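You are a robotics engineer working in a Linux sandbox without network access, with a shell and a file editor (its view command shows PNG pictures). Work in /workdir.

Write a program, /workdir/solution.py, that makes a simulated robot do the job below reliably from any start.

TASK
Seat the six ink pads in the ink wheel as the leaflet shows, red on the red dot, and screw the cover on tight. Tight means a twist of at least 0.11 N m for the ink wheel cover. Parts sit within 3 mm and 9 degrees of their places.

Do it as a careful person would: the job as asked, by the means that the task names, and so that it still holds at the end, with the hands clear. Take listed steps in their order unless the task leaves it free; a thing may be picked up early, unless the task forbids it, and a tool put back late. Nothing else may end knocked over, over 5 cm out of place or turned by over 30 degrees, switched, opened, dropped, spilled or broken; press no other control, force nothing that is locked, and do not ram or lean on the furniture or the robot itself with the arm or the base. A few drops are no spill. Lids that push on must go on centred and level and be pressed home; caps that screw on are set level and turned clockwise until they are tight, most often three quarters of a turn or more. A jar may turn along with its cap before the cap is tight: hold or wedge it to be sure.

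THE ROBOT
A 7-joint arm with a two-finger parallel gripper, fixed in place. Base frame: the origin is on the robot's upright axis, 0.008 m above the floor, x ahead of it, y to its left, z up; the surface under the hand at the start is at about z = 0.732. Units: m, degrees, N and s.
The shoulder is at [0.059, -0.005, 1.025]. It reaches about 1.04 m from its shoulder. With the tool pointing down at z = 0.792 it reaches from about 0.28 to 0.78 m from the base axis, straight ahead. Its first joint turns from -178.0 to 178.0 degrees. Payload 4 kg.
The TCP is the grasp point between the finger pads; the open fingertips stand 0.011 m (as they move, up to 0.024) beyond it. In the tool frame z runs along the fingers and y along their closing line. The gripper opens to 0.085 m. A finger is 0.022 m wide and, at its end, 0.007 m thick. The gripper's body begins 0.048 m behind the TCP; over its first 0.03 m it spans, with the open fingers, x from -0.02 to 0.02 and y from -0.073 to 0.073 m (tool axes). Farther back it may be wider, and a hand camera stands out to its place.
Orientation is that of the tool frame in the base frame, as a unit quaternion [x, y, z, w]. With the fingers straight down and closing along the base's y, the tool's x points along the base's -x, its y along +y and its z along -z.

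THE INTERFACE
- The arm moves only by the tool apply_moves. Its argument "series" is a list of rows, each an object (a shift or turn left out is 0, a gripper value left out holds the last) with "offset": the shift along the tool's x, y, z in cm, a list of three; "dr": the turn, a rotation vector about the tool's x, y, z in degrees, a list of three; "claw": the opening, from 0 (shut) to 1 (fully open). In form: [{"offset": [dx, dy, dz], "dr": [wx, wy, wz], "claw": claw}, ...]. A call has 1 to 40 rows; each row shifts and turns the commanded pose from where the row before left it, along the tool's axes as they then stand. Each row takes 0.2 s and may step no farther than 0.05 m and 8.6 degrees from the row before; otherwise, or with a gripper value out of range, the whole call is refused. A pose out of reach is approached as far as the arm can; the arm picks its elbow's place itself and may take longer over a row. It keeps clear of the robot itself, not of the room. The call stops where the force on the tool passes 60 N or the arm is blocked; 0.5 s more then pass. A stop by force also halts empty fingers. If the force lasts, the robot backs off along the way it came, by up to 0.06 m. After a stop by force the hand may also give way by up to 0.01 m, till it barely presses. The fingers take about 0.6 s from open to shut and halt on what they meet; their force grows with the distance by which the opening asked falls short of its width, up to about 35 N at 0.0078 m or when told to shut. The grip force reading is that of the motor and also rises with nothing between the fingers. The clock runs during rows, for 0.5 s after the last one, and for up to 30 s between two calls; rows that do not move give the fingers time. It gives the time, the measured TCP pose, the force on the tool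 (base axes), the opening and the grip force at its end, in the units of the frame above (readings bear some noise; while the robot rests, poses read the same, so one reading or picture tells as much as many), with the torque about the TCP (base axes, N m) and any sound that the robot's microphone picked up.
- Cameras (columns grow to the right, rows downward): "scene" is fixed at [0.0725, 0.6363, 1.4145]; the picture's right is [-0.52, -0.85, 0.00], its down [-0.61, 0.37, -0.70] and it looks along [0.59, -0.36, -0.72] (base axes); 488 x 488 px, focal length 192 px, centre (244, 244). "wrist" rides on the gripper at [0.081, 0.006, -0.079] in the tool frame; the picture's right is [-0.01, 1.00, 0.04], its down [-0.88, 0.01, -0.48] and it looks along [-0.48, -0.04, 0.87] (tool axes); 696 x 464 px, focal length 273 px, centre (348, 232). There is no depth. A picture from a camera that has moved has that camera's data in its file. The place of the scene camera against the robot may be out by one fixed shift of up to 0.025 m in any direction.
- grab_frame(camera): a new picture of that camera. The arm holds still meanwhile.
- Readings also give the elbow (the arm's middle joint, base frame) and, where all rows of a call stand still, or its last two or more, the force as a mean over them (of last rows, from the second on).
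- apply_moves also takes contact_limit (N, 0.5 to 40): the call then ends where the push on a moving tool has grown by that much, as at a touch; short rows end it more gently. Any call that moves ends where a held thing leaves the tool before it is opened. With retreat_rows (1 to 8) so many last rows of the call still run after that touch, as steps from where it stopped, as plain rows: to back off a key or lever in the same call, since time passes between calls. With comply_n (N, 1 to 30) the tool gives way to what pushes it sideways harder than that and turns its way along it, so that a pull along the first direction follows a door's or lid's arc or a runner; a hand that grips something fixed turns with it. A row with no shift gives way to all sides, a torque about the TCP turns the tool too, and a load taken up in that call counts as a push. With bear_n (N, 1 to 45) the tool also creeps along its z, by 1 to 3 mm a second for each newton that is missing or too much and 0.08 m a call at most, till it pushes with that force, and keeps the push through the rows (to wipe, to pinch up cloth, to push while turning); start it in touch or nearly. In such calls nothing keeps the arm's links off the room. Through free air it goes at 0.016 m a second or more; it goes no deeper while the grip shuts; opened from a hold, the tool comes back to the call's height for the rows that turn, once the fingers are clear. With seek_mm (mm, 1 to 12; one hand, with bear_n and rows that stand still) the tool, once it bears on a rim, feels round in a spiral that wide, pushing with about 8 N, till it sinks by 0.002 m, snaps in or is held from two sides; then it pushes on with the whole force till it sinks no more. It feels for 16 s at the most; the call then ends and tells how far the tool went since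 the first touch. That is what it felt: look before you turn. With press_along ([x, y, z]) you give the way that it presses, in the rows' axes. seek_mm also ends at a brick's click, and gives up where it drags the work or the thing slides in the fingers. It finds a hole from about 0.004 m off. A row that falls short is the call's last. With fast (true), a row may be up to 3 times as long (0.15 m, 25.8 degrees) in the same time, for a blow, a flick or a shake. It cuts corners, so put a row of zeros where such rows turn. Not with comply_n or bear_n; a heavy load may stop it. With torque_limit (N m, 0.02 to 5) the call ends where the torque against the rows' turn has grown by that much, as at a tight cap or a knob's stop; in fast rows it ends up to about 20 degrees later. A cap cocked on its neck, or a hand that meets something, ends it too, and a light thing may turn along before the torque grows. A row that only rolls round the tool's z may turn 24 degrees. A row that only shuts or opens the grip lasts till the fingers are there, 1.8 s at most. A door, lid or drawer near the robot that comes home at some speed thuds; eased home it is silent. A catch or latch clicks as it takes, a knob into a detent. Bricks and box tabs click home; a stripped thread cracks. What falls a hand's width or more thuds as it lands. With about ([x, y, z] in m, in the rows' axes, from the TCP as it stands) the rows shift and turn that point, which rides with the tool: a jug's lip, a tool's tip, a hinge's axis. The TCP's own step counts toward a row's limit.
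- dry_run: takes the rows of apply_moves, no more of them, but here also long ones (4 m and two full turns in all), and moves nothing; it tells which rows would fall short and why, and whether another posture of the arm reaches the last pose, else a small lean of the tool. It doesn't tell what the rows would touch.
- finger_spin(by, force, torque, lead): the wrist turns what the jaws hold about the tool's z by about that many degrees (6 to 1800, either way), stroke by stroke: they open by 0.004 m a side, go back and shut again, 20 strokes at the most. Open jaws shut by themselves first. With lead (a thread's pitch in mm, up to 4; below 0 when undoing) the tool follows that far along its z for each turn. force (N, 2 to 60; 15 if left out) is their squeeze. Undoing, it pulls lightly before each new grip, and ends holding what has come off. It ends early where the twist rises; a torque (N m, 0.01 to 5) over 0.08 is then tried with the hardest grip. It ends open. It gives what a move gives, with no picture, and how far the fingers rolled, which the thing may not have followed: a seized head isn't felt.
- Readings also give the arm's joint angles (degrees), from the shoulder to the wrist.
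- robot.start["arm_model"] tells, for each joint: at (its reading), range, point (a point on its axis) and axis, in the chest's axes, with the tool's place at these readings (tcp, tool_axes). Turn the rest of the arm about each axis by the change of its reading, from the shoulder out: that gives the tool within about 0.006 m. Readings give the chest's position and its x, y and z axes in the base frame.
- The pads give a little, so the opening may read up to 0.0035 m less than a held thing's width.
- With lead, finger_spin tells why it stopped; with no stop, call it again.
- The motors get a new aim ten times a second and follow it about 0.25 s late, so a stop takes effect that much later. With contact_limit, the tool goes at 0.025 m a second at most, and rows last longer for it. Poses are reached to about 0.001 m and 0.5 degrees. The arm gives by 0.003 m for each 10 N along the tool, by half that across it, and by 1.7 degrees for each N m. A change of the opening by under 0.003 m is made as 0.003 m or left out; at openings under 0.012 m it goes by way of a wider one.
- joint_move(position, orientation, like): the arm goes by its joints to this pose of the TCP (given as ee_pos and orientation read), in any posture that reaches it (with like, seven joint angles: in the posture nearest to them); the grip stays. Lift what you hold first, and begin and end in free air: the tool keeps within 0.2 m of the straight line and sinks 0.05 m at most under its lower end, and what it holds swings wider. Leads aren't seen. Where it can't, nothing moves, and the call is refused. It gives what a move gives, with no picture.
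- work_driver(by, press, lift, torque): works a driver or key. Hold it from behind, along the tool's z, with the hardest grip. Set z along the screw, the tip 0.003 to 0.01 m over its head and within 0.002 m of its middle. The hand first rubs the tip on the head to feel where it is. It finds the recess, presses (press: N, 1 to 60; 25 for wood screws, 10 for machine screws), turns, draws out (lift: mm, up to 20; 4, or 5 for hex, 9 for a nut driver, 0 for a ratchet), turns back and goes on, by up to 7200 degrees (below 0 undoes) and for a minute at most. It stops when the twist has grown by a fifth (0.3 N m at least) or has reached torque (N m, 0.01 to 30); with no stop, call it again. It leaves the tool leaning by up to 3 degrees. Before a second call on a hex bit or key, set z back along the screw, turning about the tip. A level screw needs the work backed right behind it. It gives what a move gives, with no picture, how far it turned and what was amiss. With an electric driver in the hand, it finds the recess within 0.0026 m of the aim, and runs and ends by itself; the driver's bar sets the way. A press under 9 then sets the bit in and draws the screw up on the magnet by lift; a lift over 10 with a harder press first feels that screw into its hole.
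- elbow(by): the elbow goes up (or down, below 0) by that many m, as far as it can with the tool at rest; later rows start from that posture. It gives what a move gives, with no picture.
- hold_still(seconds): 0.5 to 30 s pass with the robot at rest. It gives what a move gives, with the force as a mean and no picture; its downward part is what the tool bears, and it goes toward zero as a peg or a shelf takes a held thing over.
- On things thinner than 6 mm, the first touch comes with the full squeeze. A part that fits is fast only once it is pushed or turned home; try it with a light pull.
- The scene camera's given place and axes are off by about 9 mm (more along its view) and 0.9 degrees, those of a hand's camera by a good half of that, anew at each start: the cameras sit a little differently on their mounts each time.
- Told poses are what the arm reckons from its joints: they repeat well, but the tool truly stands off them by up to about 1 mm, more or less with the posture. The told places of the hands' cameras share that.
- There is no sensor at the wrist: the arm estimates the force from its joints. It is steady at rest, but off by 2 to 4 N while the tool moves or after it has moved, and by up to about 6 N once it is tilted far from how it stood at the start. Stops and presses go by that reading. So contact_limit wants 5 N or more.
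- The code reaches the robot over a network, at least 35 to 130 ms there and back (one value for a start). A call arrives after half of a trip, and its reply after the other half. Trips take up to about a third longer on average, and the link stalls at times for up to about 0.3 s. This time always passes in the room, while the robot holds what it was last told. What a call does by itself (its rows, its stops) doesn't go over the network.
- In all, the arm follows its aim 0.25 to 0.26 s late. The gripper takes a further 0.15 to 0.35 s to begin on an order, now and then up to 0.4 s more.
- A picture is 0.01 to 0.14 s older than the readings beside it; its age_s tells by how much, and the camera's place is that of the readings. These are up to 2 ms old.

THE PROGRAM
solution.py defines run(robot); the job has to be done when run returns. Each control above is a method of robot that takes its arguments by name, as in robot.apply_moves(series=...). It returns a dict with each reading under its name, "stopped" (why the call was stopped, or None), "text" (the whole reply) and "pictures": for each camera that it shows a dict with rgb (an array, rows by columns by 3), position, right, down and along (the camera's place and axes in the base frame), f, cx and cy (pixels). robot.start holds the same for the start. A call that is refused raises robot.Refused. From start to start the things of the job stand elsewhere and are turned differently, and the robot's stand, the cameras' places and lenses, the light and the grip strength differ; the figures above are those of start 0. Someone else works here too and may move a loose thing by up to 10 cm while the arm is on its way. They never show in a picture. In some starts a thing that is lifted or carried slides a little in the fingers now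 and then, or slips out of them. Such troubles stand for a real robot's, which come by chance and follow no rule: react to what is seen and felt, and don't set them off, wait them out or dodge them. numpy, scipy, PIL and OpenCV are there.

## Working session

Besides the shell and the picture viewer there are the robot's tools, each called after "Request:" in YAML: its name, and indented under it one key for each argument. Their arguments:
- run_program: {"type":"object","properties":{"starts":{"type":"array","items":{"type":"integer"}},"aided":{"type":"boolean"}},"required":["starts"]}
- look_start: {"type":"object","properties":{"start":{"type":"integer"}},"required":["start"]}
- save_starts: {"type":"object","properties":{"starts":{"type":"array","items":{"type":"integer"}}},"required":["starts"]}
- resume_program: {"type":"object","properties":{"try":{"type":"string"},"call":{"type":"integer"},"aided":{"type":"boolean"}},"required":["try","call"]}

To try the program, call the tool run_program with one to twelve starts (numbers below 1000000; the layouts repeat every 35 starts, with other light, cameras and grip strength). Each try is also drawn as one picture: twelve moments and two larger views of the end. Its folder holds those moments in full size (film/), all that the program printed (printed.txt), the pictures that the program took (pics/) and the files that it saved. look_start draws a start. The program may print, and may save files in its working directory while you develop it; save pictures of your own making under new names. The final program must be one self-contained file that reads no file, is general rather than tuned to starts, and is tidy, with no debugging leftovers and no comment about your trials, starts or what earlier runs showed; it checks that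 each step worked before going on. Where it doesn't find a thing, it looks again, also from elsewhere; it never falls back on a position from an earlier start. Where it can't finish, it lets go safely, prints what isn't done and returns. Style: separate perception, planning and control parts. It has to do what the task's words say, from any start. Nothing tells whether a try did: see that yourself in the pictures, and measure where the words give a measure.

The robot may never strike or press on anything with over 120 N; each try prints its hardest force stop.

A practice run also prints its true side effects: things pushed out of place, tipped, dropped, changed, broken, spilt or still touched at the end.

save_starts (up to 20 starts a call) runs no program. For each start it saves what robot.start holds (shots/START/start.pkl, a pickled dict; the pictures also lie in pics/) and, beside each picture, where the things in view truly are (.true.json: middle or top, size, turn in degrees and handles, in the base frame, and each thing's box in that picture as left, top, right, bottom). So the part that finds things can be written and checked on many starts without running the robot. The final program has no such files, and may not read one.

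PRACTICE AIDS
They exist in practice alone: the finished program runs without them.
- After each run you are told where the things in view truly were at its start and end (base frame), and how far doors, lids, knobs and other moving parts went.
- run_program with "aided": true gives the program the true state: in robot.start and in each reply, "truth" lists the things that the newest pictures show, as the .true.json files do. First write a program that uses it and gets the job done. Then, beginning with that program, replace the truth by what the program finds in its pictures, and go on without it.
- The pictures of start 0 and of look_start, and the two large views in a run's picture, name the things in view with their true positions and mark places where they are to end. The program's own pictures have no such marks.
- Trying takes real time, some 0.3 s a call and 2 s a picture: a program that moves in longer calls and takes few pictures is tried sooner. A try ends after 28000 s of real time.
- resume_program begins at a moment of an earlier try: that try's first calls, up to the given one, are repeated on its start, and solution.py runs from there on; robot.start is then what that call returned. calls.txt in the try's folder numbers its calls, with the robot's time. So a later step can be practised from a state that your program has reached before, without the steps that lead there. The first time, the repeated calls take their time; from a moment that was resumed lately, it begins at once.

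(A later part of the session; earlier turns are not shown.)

View /workdir/pics/sc0.png

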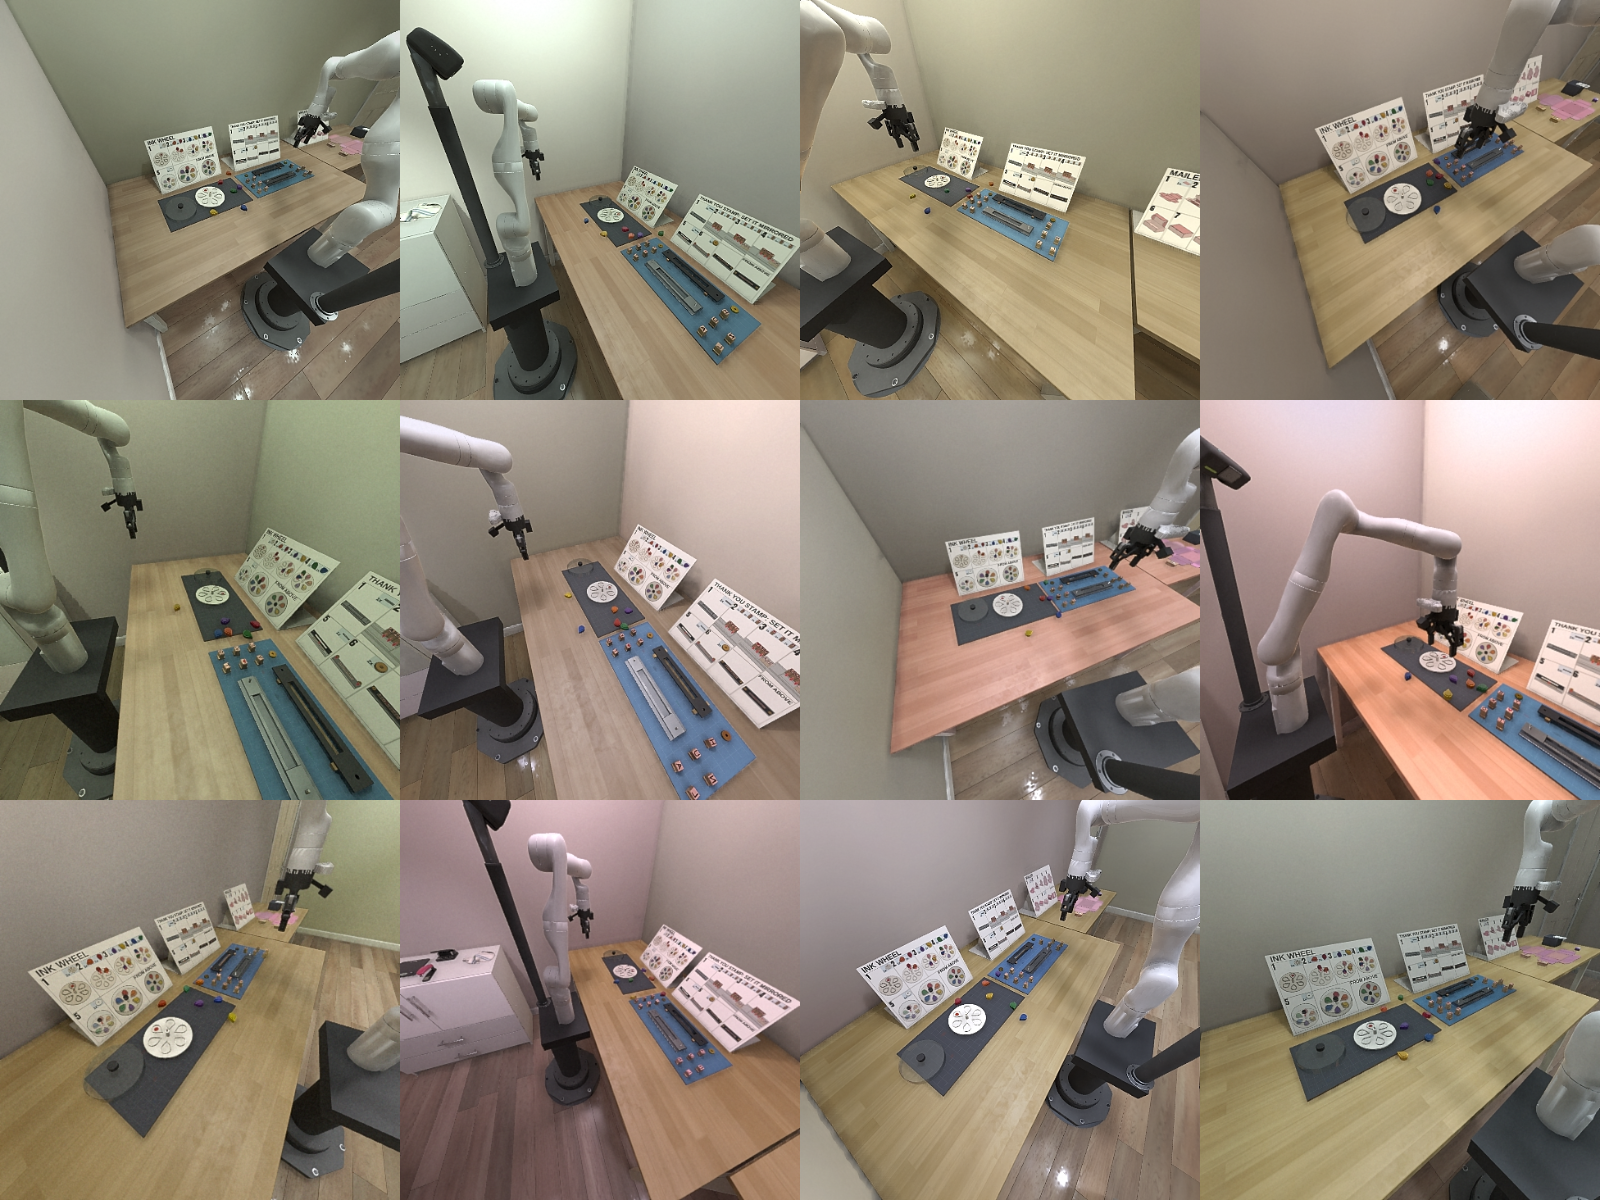

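```bash
cd /workdir; cat > stats.py <<'E'
import pickle, json, numpy as np
import collections
D=collections.defaultdict(list)
for i in range(35):
    th={}
    for c in ('scene','wrist'):
        for t in json.load(open(f'shots/{i}/pics/000_{c}.true.json'))['things']:
            th[(t['name'],tuple(t['centre']))]=t
    n=0
    for t in th.values():
        if 'ink' in t['name']: D[t['name']].append(t['centre']+t['size']+[t['yaw'],t['tilt'],np.hypot(*t['centre'][:2])]+t['foot_top_z'])
    P=np.array([t['centre'] for t in th.values() if t['name']=='petal ink pad'])
    B=[t for t in th.values() if t['name']=='ink wheel base'];C=[t for t in th.values() if t['name']=='ink wheel cover']
    d=np.linalg.norm(P[:,None,:2]-P[None,:,:2],axis=2)+np.eye(len(P))
    s=pickle.load(open(f'shots/{i}/start.pkl','rb'))
    from scipy.spatial.transform import Rotation as R
    Rt=R.from_quat(s['orientation']).as_matrix(); w=s['pictures']['wrist']
    print(i,len(P),'mind %.3f'%d.min(),'tilts',[t['tilt'] for t in th.values() if t['name']=='petal ink pad' and t['tilt']],'base',B and (B[0]['centre'],B[0]['yaw'],B[0]['size'][0], round(float(np.linalg.norm(P[:,:2]-B[0]['centre'][:2],axis=1).min()-B[0]['size'][0]/2),3)),'cov',C and (C[0]['centre'],C[0]['tilt']), np.round(Rt.T@(w['position']-s['ee_pos']),3), np.round(Rt.T@w['along'],2))
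np.set_printoptions(precision=3,suppress=True,linewidth=200)
for k,v in D.items():
    v=np.array(v);print(k,len(v));print(v.min(0));print(v.max(0))
E
python3 stats.py | cut -c1-200
```

```text
0 5 mind 0.058 tilts [] base ([0.625, 0.204, 0.761], -95.0, 0.178, 0.04) cov ([0.621, 0.403, 0.763], 0) [ 0.081  0.007 -0.078] [-0.48 -0.04  0.88]
1 6 mind 0.054 tilts [14] base ([0.645, 0.222, 0.769], -109.0, 0.175, 0.083) cov ([0.679, 0.412, 0.771], 0) [ 0.081  0.002 -0.078] [-0.41 -0.05  0.91]
2 5 mind 0.065 tilts [12] base ([0.658, 0.098, 0.766], -90.0, 0.159, 0.061) cov ([0.685, 0.332, 0.767], 0) [ 0.08  -0.004 -0.075] [-0.37  0.    0.93]
3 6 mind 0.058 tilts [] base ([0.594, 0.22, 0.764], -83.0, 0.184, 0.083) cov ([0.607, 0.412, 0.765], 0) [ 0.08   0.006 -0.08 ] [-0.49  0.06  0.87]
4 6 mind 0.044 tilts [17] base ([0.622, 0.266, 0.769], -96.0, 0.165, 0.113) cov ([0.646, 0.45, 0.771], 0) [ 0.076  0.003 -0.075] [-0.43  0.01  0.9 ]
5 6 mind 0.042 tilts [] base ([0.69, 0.174, 0.771], -74.0, 0.164, 0.064) cov ([0.648, 0.426, 0.772], 0) [ 0.073  0.001 -0.074] [-0.43 -0.01  0.9 ]
6 6 mind 0.043 tilts [17] base ([0.618, 0.304, 0.769], -70.0, 0.164, 0.099) cov ([0.62, 0.494, 0.77], 0) [ 0.08   0.    -0.081] [-0.45 -0.07  0.89]
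7 6 mind 0.045 tilts [] base ([0.689, -0.036, 0.774], -83.0, 0.177, 0.058) cov ([0.676, 0.185, 0.775], 0) [ 0.085  0.001 -0.081] [-0.36 -0.    0.93]
8 6 mind 0.084 tilts [15] base ([0.678, 0.222, 0.771], -93.0, 0.172, 0.094) cov ([0.746, 0.397, 0.772], 0) [ 0.078 -0.003 -0.076] [-0.39  0.02  0.92]
9 6 mind 0.107 tilts [12, 14, 16] base ([0.575, 0.31, 0.768], -107.0, 0.182, 0.032) cov ([0.584, 0.568, 0.769], 0) [ 0.077 -0.004 -0.078] [-0.35 -0.05  0.94]
10 6 mind 0.073 tilts [] base ([0.617, 0.317, 0.766], -81.0, 0.163, 0.03) cov ([0.629, 0.554, 0.767], 0) [ 0.079 -0.004 -0.081] [-0.48  0.07  0.88]
11 6 mind 0.114 tilts [15, 16, 20] base ([0.604, 0.208, 0.769], -101.0, 0.16, 0.039) cov ([0.631, 0.402, 0.771], 0) [ 0.078  0.002 -0.076] [-0.36  0.07  0.93]
12 6 mind 0.045 tilts [] base ([0.282, -0.59, 0.773], 180.0, 0.161, 0.069) cov ([0.532, -0.578, 0.775], 0) [ 0.083  0.003 -0.078] [-0.35 -0.01  0.94]
13 6 mind 0.066 tilts [] base ([0.609, 0.132, 0.771], -92.0, 0.183, 0.027) cov ([0.664, 0.373, 0.773], 0) [ 0.08  -0.002 -0.08 ] [-0.36  0.    0.93]
14 6 mind 0.054 tilts [] base ([0.658, 0.23, 0.778], -72.0, 0.182, 0.081) cov ([0.627, 0.445, 0.779], 0) [ 0.084 -0.002 -0.076] [-0.35  0.05  0.93]
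15 5 mind 0.122 tilts [13] base ([0.608, 0.301, 0.771], -84.0, 0.175, 0.042) cov ([0.625, 0.525, 0.773], 0) [ 0.086  0.001 -0.08 ] [-0.42 -0.03  0.91]
16 6 mind 0.070 tilts [] base ([0.193, -0.569, 0.776], -166.0, 0.181, 0.058) cov ([0.383, -0.566, 0.777], 0) [ 0.081  0.006 -0.078] [-0.4   0.06  0.92]
17 6 mind 0.080 tilts [18, 19] base ([0.37, -0.589, 0.776], 163.0, 0.18, 0.031) cov ([0.633, -0.591, 0.777], 0) [ 0.075 -0.001 -0.077] [-0.42 -0.02  0.91]
18 6 mind 0.082 tilts [14, 16, 18] base ([0.601, 0.185, 0.78], -103.0, 0.182, 0.043) cov ([0.581, 0.384, 0.781], 0) [ 0.077  0.004 -0.077] [-0.37  0.04  0.93]
19 6 mind 0.090 tilts [11, 19] base ([0.591, 0.259, 0.776], -82.0, 0.176, 0.081) cov ([0.652, 0.423, 0.778], 0) [ 0.079  0.005 -0.075] [-0.48 -0.06  0.88]
20 6 mind 0.054 tilts [] base ([0.582, 0.257, 0.769], -110.0, 0.178, 0.063) cov ([0.63, 0.439, 0.771], 0) [ 0.084 -0.001 -0.079] [-0.44 -0.06  0.89]
21 6 mind 0.060 tilts [1] base ([0.364, -0.576, 0.763], 173.0, 0.164, 0.033) cov ([0.631, -0.612, 0.764], 0) [ 0.076 -0.004 -0.077] [-0.48  0.02  0.88]
22 6 mind 0.084 tilts [] base ([0.614, 0.322, 0.779], -109.0, 0.18, 0.085) cov ([0.617, 0.531, 0.78], 0) [ 0.074 -0.004 -0.074] [-0.42  0.06  0.91]
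23 6 mind 0.079 tilts [10, 20] base ([0.601, 0.372, 0.776], -84.0, 0.182, 0.046) cov ([0.603, 0.623, 0.778], 0) [ 0.084  0.007 -0.08 ] [-0.37 -0.05  0.93]
24 6 mind 0.064 tilts [] base ([0.706, 0.095, 0.759], -4.0, 0.173, 0.03) cov ([0.692, 0.36, 0.76], 0) [ 0.076  0.004 -0.077] [-0.41  0.01  0.91]
25 6 mind 0.052 tilts [13] base ([0.33, -0.551, 0.764], -179.0, 0.165, 0.03) cov ([0.568, -0.586, 0.766], 0) [ 0.083  0.001 -0.074] [-0.46 -0.02  0.89]
26 6 mind 0.059 tilts [15, 20] base ([0.372, -0.522, 0.771], 176.0, 0.166, 0.039) cov ([0.614, -0.551, 0.772], 0) [ 0.075  0.007 -0.075] [-0.38 -0.01  0.92]
27 6 mind 0.066 tilts [] base ([0.618, 0.218, 0.765], -95.0, 0.168, 0.045) cov ([0.672, 0.448, 0.766], 0) [ 0.075  0.002 -0.076] [-0.47  0.04  0.88]
28 6 mind 0.061 tilts [17] base ([0.257, -0.552, 0.769], -174.0, 0.161, 0.046) cov ([0.446, -0.585, 0.771], 0) [ 0.085  0.004 -0.078] [-0.37  0.05  0.93]
29 6 mind 0.083 tilts [15] base ([0.681, 0.229, 0.778], -84.0, 0.173, 0.051) cov ([0.706, 0.467, 0.779], 0) [ 0.082 -0.001 -0.076] [-0.44  0.05  0.89]
30 6 mind 0.074 tilts [19, 17] base ([0.587, 0.183, 0.773], -91.0, 0.164, 0.027) cov ([0.578, 0.368, 0.774], 0) [ 0.085  0.007 -0.079] [-0.44 -0.05  0.9 ]
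31 6 mind 0.054 tilts [16, 10] base ([0.645, 0.207, 0.77], -79.0, 0.185, 0.052) cov ([0.719, 0.403, 0.771], 0) [ 0.08   0.006 -0.074] [-0.45 -0.    0.89]
32 6 mind 0.077 tilts [13] base ([0.584, 0.397, 0.771], -98.0, 0.169, 0.048) cov ([0.598, 0.613, 0.772], 0) [ 0.078  0.008 -0.079] [-0.49  0.    0.87]
33 6 mind 0.086 tilts [16, 19] base ([0.589, 0.192, 0.772], -105.0, 0.16, 0.059) cov ([0.563, 0.385, 0.773], 0) [ 0.082 -0.003 -0.077] [-0.39  0.05  0.92]
34 6 mind 0.048 tilts [18, 15] base ([0.616, 0.348, 0.762], -84.0, 0.163, 0.073) cov ([0.651, 0.573, 0.763], 0) [ 0.077 -0.001 -0.075] [-0.44  0.05  0.89]
ink wheel base 35
[   0.193   -0.59     0.759    0.159    0.159    0.041 -179.       0.       0.601    0.737    0.781]
[  0.706   0.397   0.78    0.185   0.185   0.047 180.      0.      0.718   0.756   0.803]
petal ink pad 207
[  -0.074   -0.709    0.74     0.028    0.038    0.019 -179.       0.       0.373    0.73     0.75 ]
[  0.843   0.38    0.767   0.032   0.044   0.022 179.     20.      0.843   0.756   0.781]
ink wheel cover 35
[   0.383   -0.612    0.76     0.158    0.158    0.043 -159.       0.       0.682    0.737    0.784]
[  0.746   0.623   0.781   0.184   0.184   0.05  160.      0.      0.879   0.756   0.806]
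ink wheel leaflet 1
[  0.886   0.237   0.882   0.427   0.196   0.27  -95.      0.      0.917   0.747   1.017]
[  0.886   0.237   0.882   0.427   0.196   0.27  -95.      0.      0.917   0.747   1.017]
```

View /workdir/pics/sc1.png

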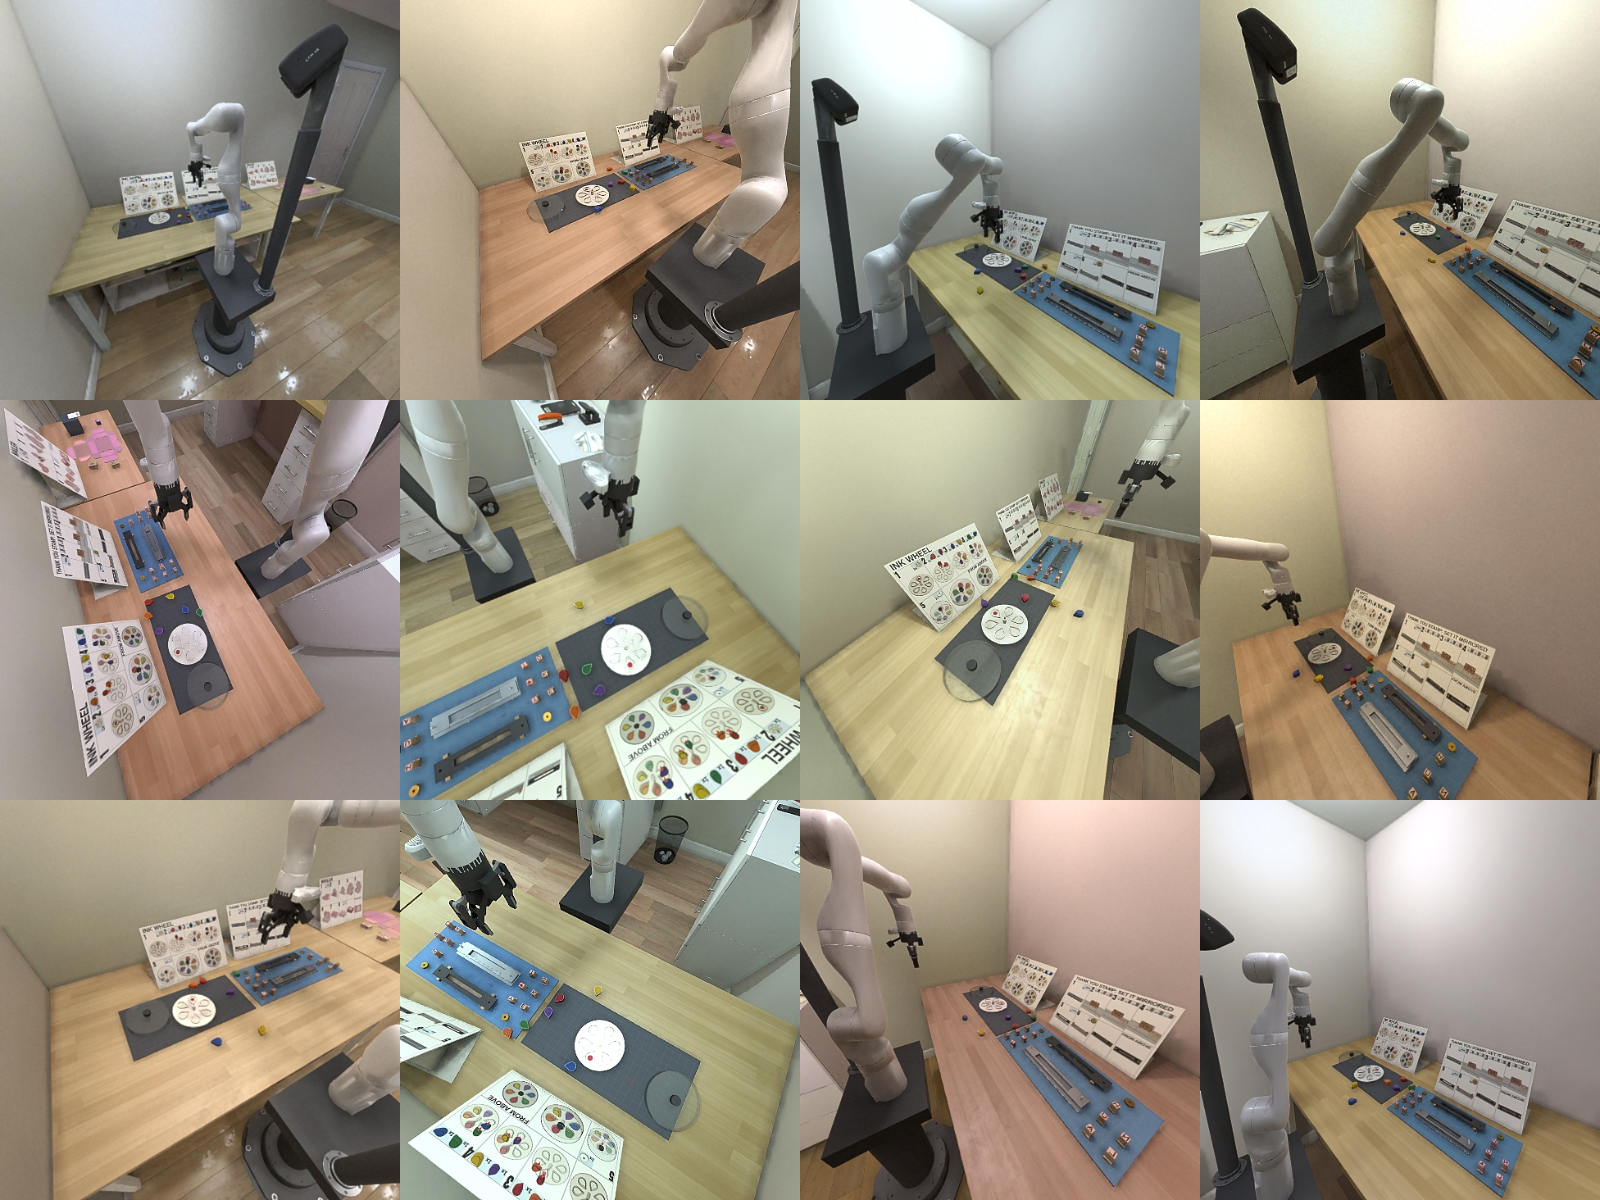

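```bash
cd /workdir; cat > common.py <<'E'
import numpy as np, pickle
from scipy.spatial.transform import Rotation as Rot

def down(yaw, pitch=0.0):
    """yaw: heading (deg) in which the camera looks."""
    R0 = np.array([[-1,0,0],[0,1,0],[0,0,-1.]])
    return Rot.from_euler('z',yaw,degrees=True).as_matrix() @ Rot.from_euler('y',-pitch,degrees=True).as_matrix() @ R0

class Arm:
    def __init__(s, robot):
        s.r=robot; s.last=robot.start; s.n=0
    @property
    def p(s): return np.array(s.last['ee_pos'])
    @property
    def R(s): return Rot.from_quat(s.last['orientation']).as_matrix()
    def rows(s,p,R,step=0.045,claw=None):
        p0,R0=s.p,s.R
        rv=Rot.from_matrix(R0.T@R).as_rotvec()
        n=int(max(1,np.ceil(np.linalg.norm(p-p0)/step),np.ceil(np.degrees(np.linalg.norm(rv))/8)))
        out=[];Rk=R0
        for i in range(n):
            row={'offset':(100*Rk.T@(p-p0)/n).tolist(),'dr':np.degrees(rv/n).tolist()}
            if claw is not None: row['claw']=claw
            out.append(row);Rk=Rk@Rot.from_rotvec(rv/n).as_matrix()
        return out
    def go(s,p,R=None,step=0.045,claw=None,**k):
        p=np.array(p,float); R=s.R if R is None else R
        s.last=s.r.apply_moves(series=s.rows(p,R,step,claw),**k)
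        print('go',np.round(p,4),'err mm',np.round((s.p-p)*1000,1),'deg',np.round(np.degrees(Rot.from_matrix(R.T@s.R).as_rotvec()),2),s.last['stopped'],'F',s.last['force'],'w',s.last['width'],s.last['joint angles'],'t',s.last['t'],list(s.last.get('pictures',{})))
        return s.last
    def do(s,rows,**k):
        s.last=s.r.apply_moves(series=rows,**k); print(s.last['text'].replace('\n',' | ')); return s.last
    def snap(s,name,cam='wrist'):
        f=s.r.grab_frame(camera=cam)
        pickle.dump(f,open(f'{name}.pkl','wb'))
        return f
E
cat > exp1.py <<'E'
def run(robot):
    a=Arm(robot)
    T=robot.start['truth']
    B=[t for t in T if t['name']=='ink wheel base'][0]; C=[t for t in T if t['name']=='ink wheel cover'][0]
    P=[t for t in T if t['name']=='petal ink pad']
    b=np.array(B['centre']);c=np.array(C['centre'])
    a.go([b[0]-0.02,b[1]-0.1,1.02],down(0)); f=a.snap('over'); print(f['text']); print({k:v for k,v in f.items() if k not in('pictures','text')})
    a.go([b[0]+0.06,b[1]+0.02,0.90],down(-5,40)); a.snap('leaf')
    a.go([b[0]+0.03,b[1],0.88],down(0)); a.snap('wheel1')
    a.go([b[0]+0.03,b[1],0.825],down(0)); a.snap('wheel2')
    a.go([b[0]-0.05,b[1],0.80],down(0,25)); a.snap('wheel3')
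    a.go([b[0]-0.05,b[1],0.88],down(0,25))
    a.go([c[0]+0.03,c[1],0.86],down(0)); a.snap('cover1')
    a.go([c[0]-0.06,c[1],0.80],down(0,30)); a.snap('cover2')
    a.go([c[0]-0.06,c[1],0.88],down(0))
    p=np.array([0.507,0.257,0.749])
    a.go([p[0]+0.04,p[1],0.80],down(0)); a.snap('pad1')
    p=np.array([0.448,0.086,0.742])
    a.go([p[0],p[1],0.85],down(0))
    a.go([p[0]+0.06,p[1],0.79],down(0)); a.snap('pad2')
    a.go([p[0]-0.02,p[1],0.79],down(0,35)); a.snap('pad3')
    a.go([p[0],p[1]-0.02,0.82],down(90,0))
    a.go([p[0],p[1]-0.02,0.79],down(90,35)); a.snap('pad4')
    a.go([p[0],p[1]-0.02,0.9],down(0,0))
E
cat common.py exp1.py > solution.py
```

```text
(no output)
```

Request:
run_program:
  starts: [0]
  aided: true

```text
start 0: the program ran to its end; ended at 30 s after 27 calls; force stops 0; side effects: none; picture: runs/004_start0/film.png
truly, at the start (base frame, m): ink wheel base middle [0.625, 0.204, 0.761], turned -95.0 degrees; petal ink pad middle [0.701, 0.07, 0.749], turned -165.0 degrees; petal ink pad middle [0.507, 0.257, 0.749], turned -43.0 degrees; petal ink pad middle [0.448, 0.086, 0.742], turned -82.0 degrees; petal ink pad middle [0.587, 0.047, 0.749], turned -55.0 degrees; petal ink pad middle [0.6, -0.01, 0.749], turned 82.0 degrees; ink wheel cover middle [0.621, 0.403, 0.763], turned 91.0 degrees; type holder middle [0.525, -0.316, 0.755], turned -95.0 degrees; letter t block middle [0.493, -0.136, 0.754], turned -86.0 degrees; heart block middle [0.55, -0.141, 0.754], turned -98.0 degrees; project board middle [0.567, -0.32, 0.735], turned -95.0 degrees; clamp frame middle [0.639, -0.326, 0.754], turned -95.0 degrees; letter y block middle [0.607, -0.146, 0.754], turned -89.0 degrees; letter o block middle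 [0.498, -0.083, 0.754], turned -91.0 degrees; frame rest middle [0.639, -0.326, 0.744], turned -95.0 degrees; letter k block middle [0.555, -0.088, 0.754], turned -102.0 degrees
truly, at the end (base frame, m): ink wheel base middle [0.625, 0.204, 0.761], turned -95.0 degrees; petal ink pad middle [0.701, 0.07, 0.749], turned -165.0 degrees; petal ink pad middle [0.757, -0.052, 0.742], turned -68.0 degrees; petal ink pad middle [0.507, 0.257, 0.749], turned -43.0 degrees; petal ink pad middle [0.448, 0.086, 0.742], turned -82.0 degrees; petal ink pad middle [0.587, 0.047, 0.749], turned -55.0 degrees; petal ink pad middle [0.6, -0.01, 0.749], turned 82.0 degrees; ink wheel cover middle [0.621, 0.403, 0.763], turned 91.0 degrees; letter o block middle [0.498, -0.083, 0.754], turned -91.0 degrees; letter k block middle [0.555, -0.088, 0.754], turned -102.0 degrees; letter t block middle [0.493, -0.136, 0.754], turned -86.0 degrees; heart block middle [0.55, -0.141, 0.754], turned -98.0 degrees; project board middle [0.619, 0.239, 0.735], turned -95.0 degrees; letter y block middle [0.607, -0.146, 0.754], turned -89.0 degrees; type holder middle [0.525, -0.316, 0.755], turned -95.0 degrees; project board middle [0.567, -0.32, 0.735], turned -95.0 degrees
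 -0.137, 0.744], 'size': [0.025, 0.025, 0.011], 'yaw': 85.0, 'tilt': 0, 'foot_top_z': [0.738, 0.75]}]}
go [0.685 0.224 0.9  ] err mm [-0.9  0.2  2. ] deg [-0.35  0.09  0.01] None F [-0.5, 3.0, 1.4] w 0.0851 [64.5, 51.7, 62.0, 96.6, -63.1, 25.0, -162.6] t 4.3 []
go [0.655 0.204 0.88 ] err mm [ 0.3  0.5 -0.1] deg [ 0.11 -0.11  0.23] None F [1.7, 2.0, 1.8] w 0.0851 [40.2, 59.6, 57.1, 57.7, -46.8, 82.7, -174.7] t 6.3 []
go [0.655 0.204 0.825] err mm [-0.3  0.5 -0.8] deg [-0.34 -0.11 -0.34] None F [0.3, 0.1, 1.0] w 0.0851 [40.4, 62.8, 54.8, 61.9, -48.8, 76.3, -172.1] t 7.4 []
go [0.575 0.204 0.8  ] err mm [-0.5  0.4  0.5] deg [0.25 0.18 0.06] None F [2.1, 2.2, 1.9] w 0.0851 [65.5, 54.6, 61.0, 109.7, -78.3, 34.0, -141.6] t 9.3 []
go [0.575 0.204 0.88 ] err mm [ 0.9 -0.1 -0.2] deg [-0.17  0.18  0.27] None F [1.8, 3.4, 1.8] w 0.0851 [69.7, 48.3, 70.2, 106.4, -63.8, 41.7, -152.4] t 10.4 []
go [0.651 0.403 0.86 ] err mm [-27.8 -69.6   6.4] deg [ 0.34 -8.95 -0.11] None F [-0.2, 1.6, 1.7] w 0.0851 [61.3, 79.1, 101.2, 64.1, -85.3, 95.7, -175.4] t 13.2 []
go [0.561 0.403 0.8  ] err mm [ 2.9 -3.6  4.6] deg [-0.5   1.04 -0.1 ] None F [1.0, 1.0, 2.6] w 0.0851 [86.0, 86.4, 96.7, 89.6, -89.0, 67.9, -175.4] t 15.0 []
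go [0.561 0.403 0.88 ] err mm [  2.4  -1.9 -72.6] deg [ -0.58 -27.77  -0.58] None F [0.2, 0.0, 2.9] w 0.0851 [85.2, 87.1, 98.7, 88.7, -90.0, 71.1, -175.1] t 15.9 []
go [0.547 0.257 0.8  ] err mm [-0.8 -0.1  0.9] deg [-0.11  0.    0.11] None F [2.1, 1.5, 3.0] w 0.0851 [64.0, 78.4, 91.4, 84.5, -78.7, 92.5, -159.3] t 17.3 []
go [0.448 0.086 0.85 ] err mm [0.8 0.  0.1] deg [ 0.   -0.11  0.11] None F [-0.5, -0.1, 0.2] w 0.0851 [60.9, 69.6, 99.5, 113.8, -67.7, 90.0, -125.6] t 19.2 []
go [0.508 0.086 0.79 ] err mm [-0.3 -0.9 -1.2] deg [ 0.34  0.46 -0.34] None F [-0.5, 0.6, -1.5] w 0.0851 [54.4, 76.6, 91.4, 104.8, -76.1, 88.0, -129.4] t 20.2 []
go [0.428 0.086 0.79 ] err mm [14.7  0.4  0.7] deg [ 0.18  6.4  -0.18] None F [-0.4, -0.3, 1.5] w 0.0851 [70.9, 79.1, 96.1, 145.0, -106.8, 77.5, -101.3] t 21.9 []
go [0.448 0.066 0.82 ] err mm [ 0.1  0.1 -0.1] deg [-0.08 -0.24  0.32] None F [1.8, 1.1, 0.3] w 0.0851 [57.6, 72.3, 96.6, 116.2, -71.3, 88.2, -31.1] t 25.0 []
go [0.448 0.066 0.79 ] err mm [ 0.8  0.2 -0.4] deg [ 0.03 -0.05 -0.43] None F [2.3, 1.0, 1.4] w 0.0851 [26.7, 66.8, 71.8, 116.7, -79.9, 99.2, -6.1] t 26.6 []
go [0.448 0.066 0.9  ] err mm [-0.2  0.2  0.8] deg [0.   0.11 0.46] None F [0.7, 0.5, 0.5] w 0.0851 [58.2, 69.1, 108.4, 110.7, -63.7, 98.6, -122.6] t 29.8 []
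```

```bash
cd /workdir; ls runs/004_start0 runs/004_start0/pics; head -c 1500 runs/004_start0/printed.txt; cat > show.py <<'E'
import sys,pickle,cv2,numpy as np
out=sys.argv[1]; sc=float(sys.argv[2]); cols=int(sys.argv[3])
ims=[]
for f in sys.argv[4:]:
    crop=None
    if '@' in f: f,c=f.split('@'); crop=[int(x) for x in c.split(',')]
    if f.endswith('.pkl'):
        d=pickle.load(open(f,'rb')); im=list(d['pictures'].values())[0]['rgb'][...,::-1]
    else: im=cv2.imread(f)
    if crop: im=im[crop[1]:crop[3],crop[0]:crop[2]]
    ims.append(cv2.resize(im,None,fx=sc,fy=sc,interpolation=cv2.INTER_CUBIC if sc>1 else cv2.INTER_AREA))
H=max(i.shape[0] for i in ims);W=max(i.shape[1] for i in ims)
ims=[cv2.copyMakeBorder(i,0,H-i.shape[0],0,W-i.shape[1],0) for i in ims]
while len(ims)%cols: ims.append(ims[0]*0)
cv2.imwrite(out,np.vstack([np.hstack(ims[i:i+cols]) for i in range(0,len(ims),cols)]))
E
R=runs/004_start0; python3 show.py pics/a.png 1 2 $R/over.pkl $R/wheel1.pkl $R/wheel2.pkl $R/wheel3.pkl $R/cover1.pkl $R/cover2.pkl; python3 show.py pics/b.png 2 1 $R/leaf.pkl;  python3 show.py pics/c.png 1 2 $R/pad[1-4].pkl
```

```text
runs/004_start0:
calls.txt
cover1.pkl
cover2.pkl
film
film.png
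leaf.pkl
over.pkl
pad1.pkl
pad2.pkl
pad3.pkl
pad4.pkl
pics
printed.txt
solution.py
wheel1.pkl
wheel2.pkl
wheel3.pkl

runs/004_start0/pics:
000_scene.json
000_scene.png
000_wrist.json
000_wrist.png
002_wrist.json
002_wrist.png
004_wrist.json
004_wrist.png
007_wrist.json
007_wrist.png
009_wrist.json
009_wrist.png
011_wrist.json
011_wrist.png
015_wrist.json
015_wrist.png
017_wrist.json
017_wrist.png
020_wrist.json
020_wrist.png
024_wrist.json
024_wrist.png
026_wrist.json
026_wrist.png
030_wrist.json
030_wrist.png
go [0.605 0.104 1.02 ] err mm [ 0.7  0.  -0.2] deg [0.46 0.   0.11] None F [0.0, -2.0, 0.7] w 0.0851 [29.6, 38.2, 38.9, 62.7, -22.6, 86.2, -175.6] t 2.4 []
taken
{'stopped': None, 'taken': '', 'truth': [{'name': 'ink wheel base', 'centre': [0.625, 0.204, 0.761], 'size': [0.178, 0.178, 0.046], 'yaw': -95.0, 'tilt': 0, 'foot_top_z': [0.738, 0.784]}, {'name': 'petal ink pad', 'centre': [0.701, 0.07, 0.749], 'size': [0.031, 0.042, 0.021], 'yaw': -165.0, 'tilt': 0, 'foot_top_z': [0.738, 0.759]}, {'name': 'petal ink pad', 'centre': [0.757, -0.052, 0.742], 'size': [0.031, 0.042, 0.021], 'yaw': -68.0, 'tilt': 0, 'foot_top_z': [0.732, 0.752]}, {'name': 'petal ink pad', 'centre': [0.507, 0.257, 0.749], 'size': [0.031, 0.042, 0.021], 'yaw': -43.0, 'tilt': 0, 'foot_top_z': [0.738, 0.759]}, {'name': 'petal ink pad', 'centre': [0.448, 0.086, 0.742], 'size': [0.031, 0.042, 0.021], 'yaw': -82.0, 'tilt': 0, 'foot_top_z': [0.732, 0.752]}, {'name': 'petal ink pad', 'centre': [0.587, 0.047, 0.749], 'size': [0.031, 0.042, 0.021], 'yaw': -55.0, 'tilt': 0, 'foot_top_z': [0.738, 0.759]}, {'name': 'petal ink pad', 'centre': [0.6, -0.01, 0.749], 'size': [0.031, 0.042, 0.021], 'yaw': 82.0, 'tilt': 0, 'foot_top_z': [0.738, 0.759]}, {'name': 'ink wheel cover', 'centre': [0.621, 0.403, 0.763],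 'size': [0.177, 0.177, 0.048], 'yaw': 91.0, 'tilt': 0, 'foot_top_z': [0.738, 0.787]}, {'name': 'project board', 'centre': [0.619, 0.239, 0.735], 'size': [0.525, 0.248, 0.007], 'yaw': -95.0, 'tilt': 0, 'foot_top_z': 
```

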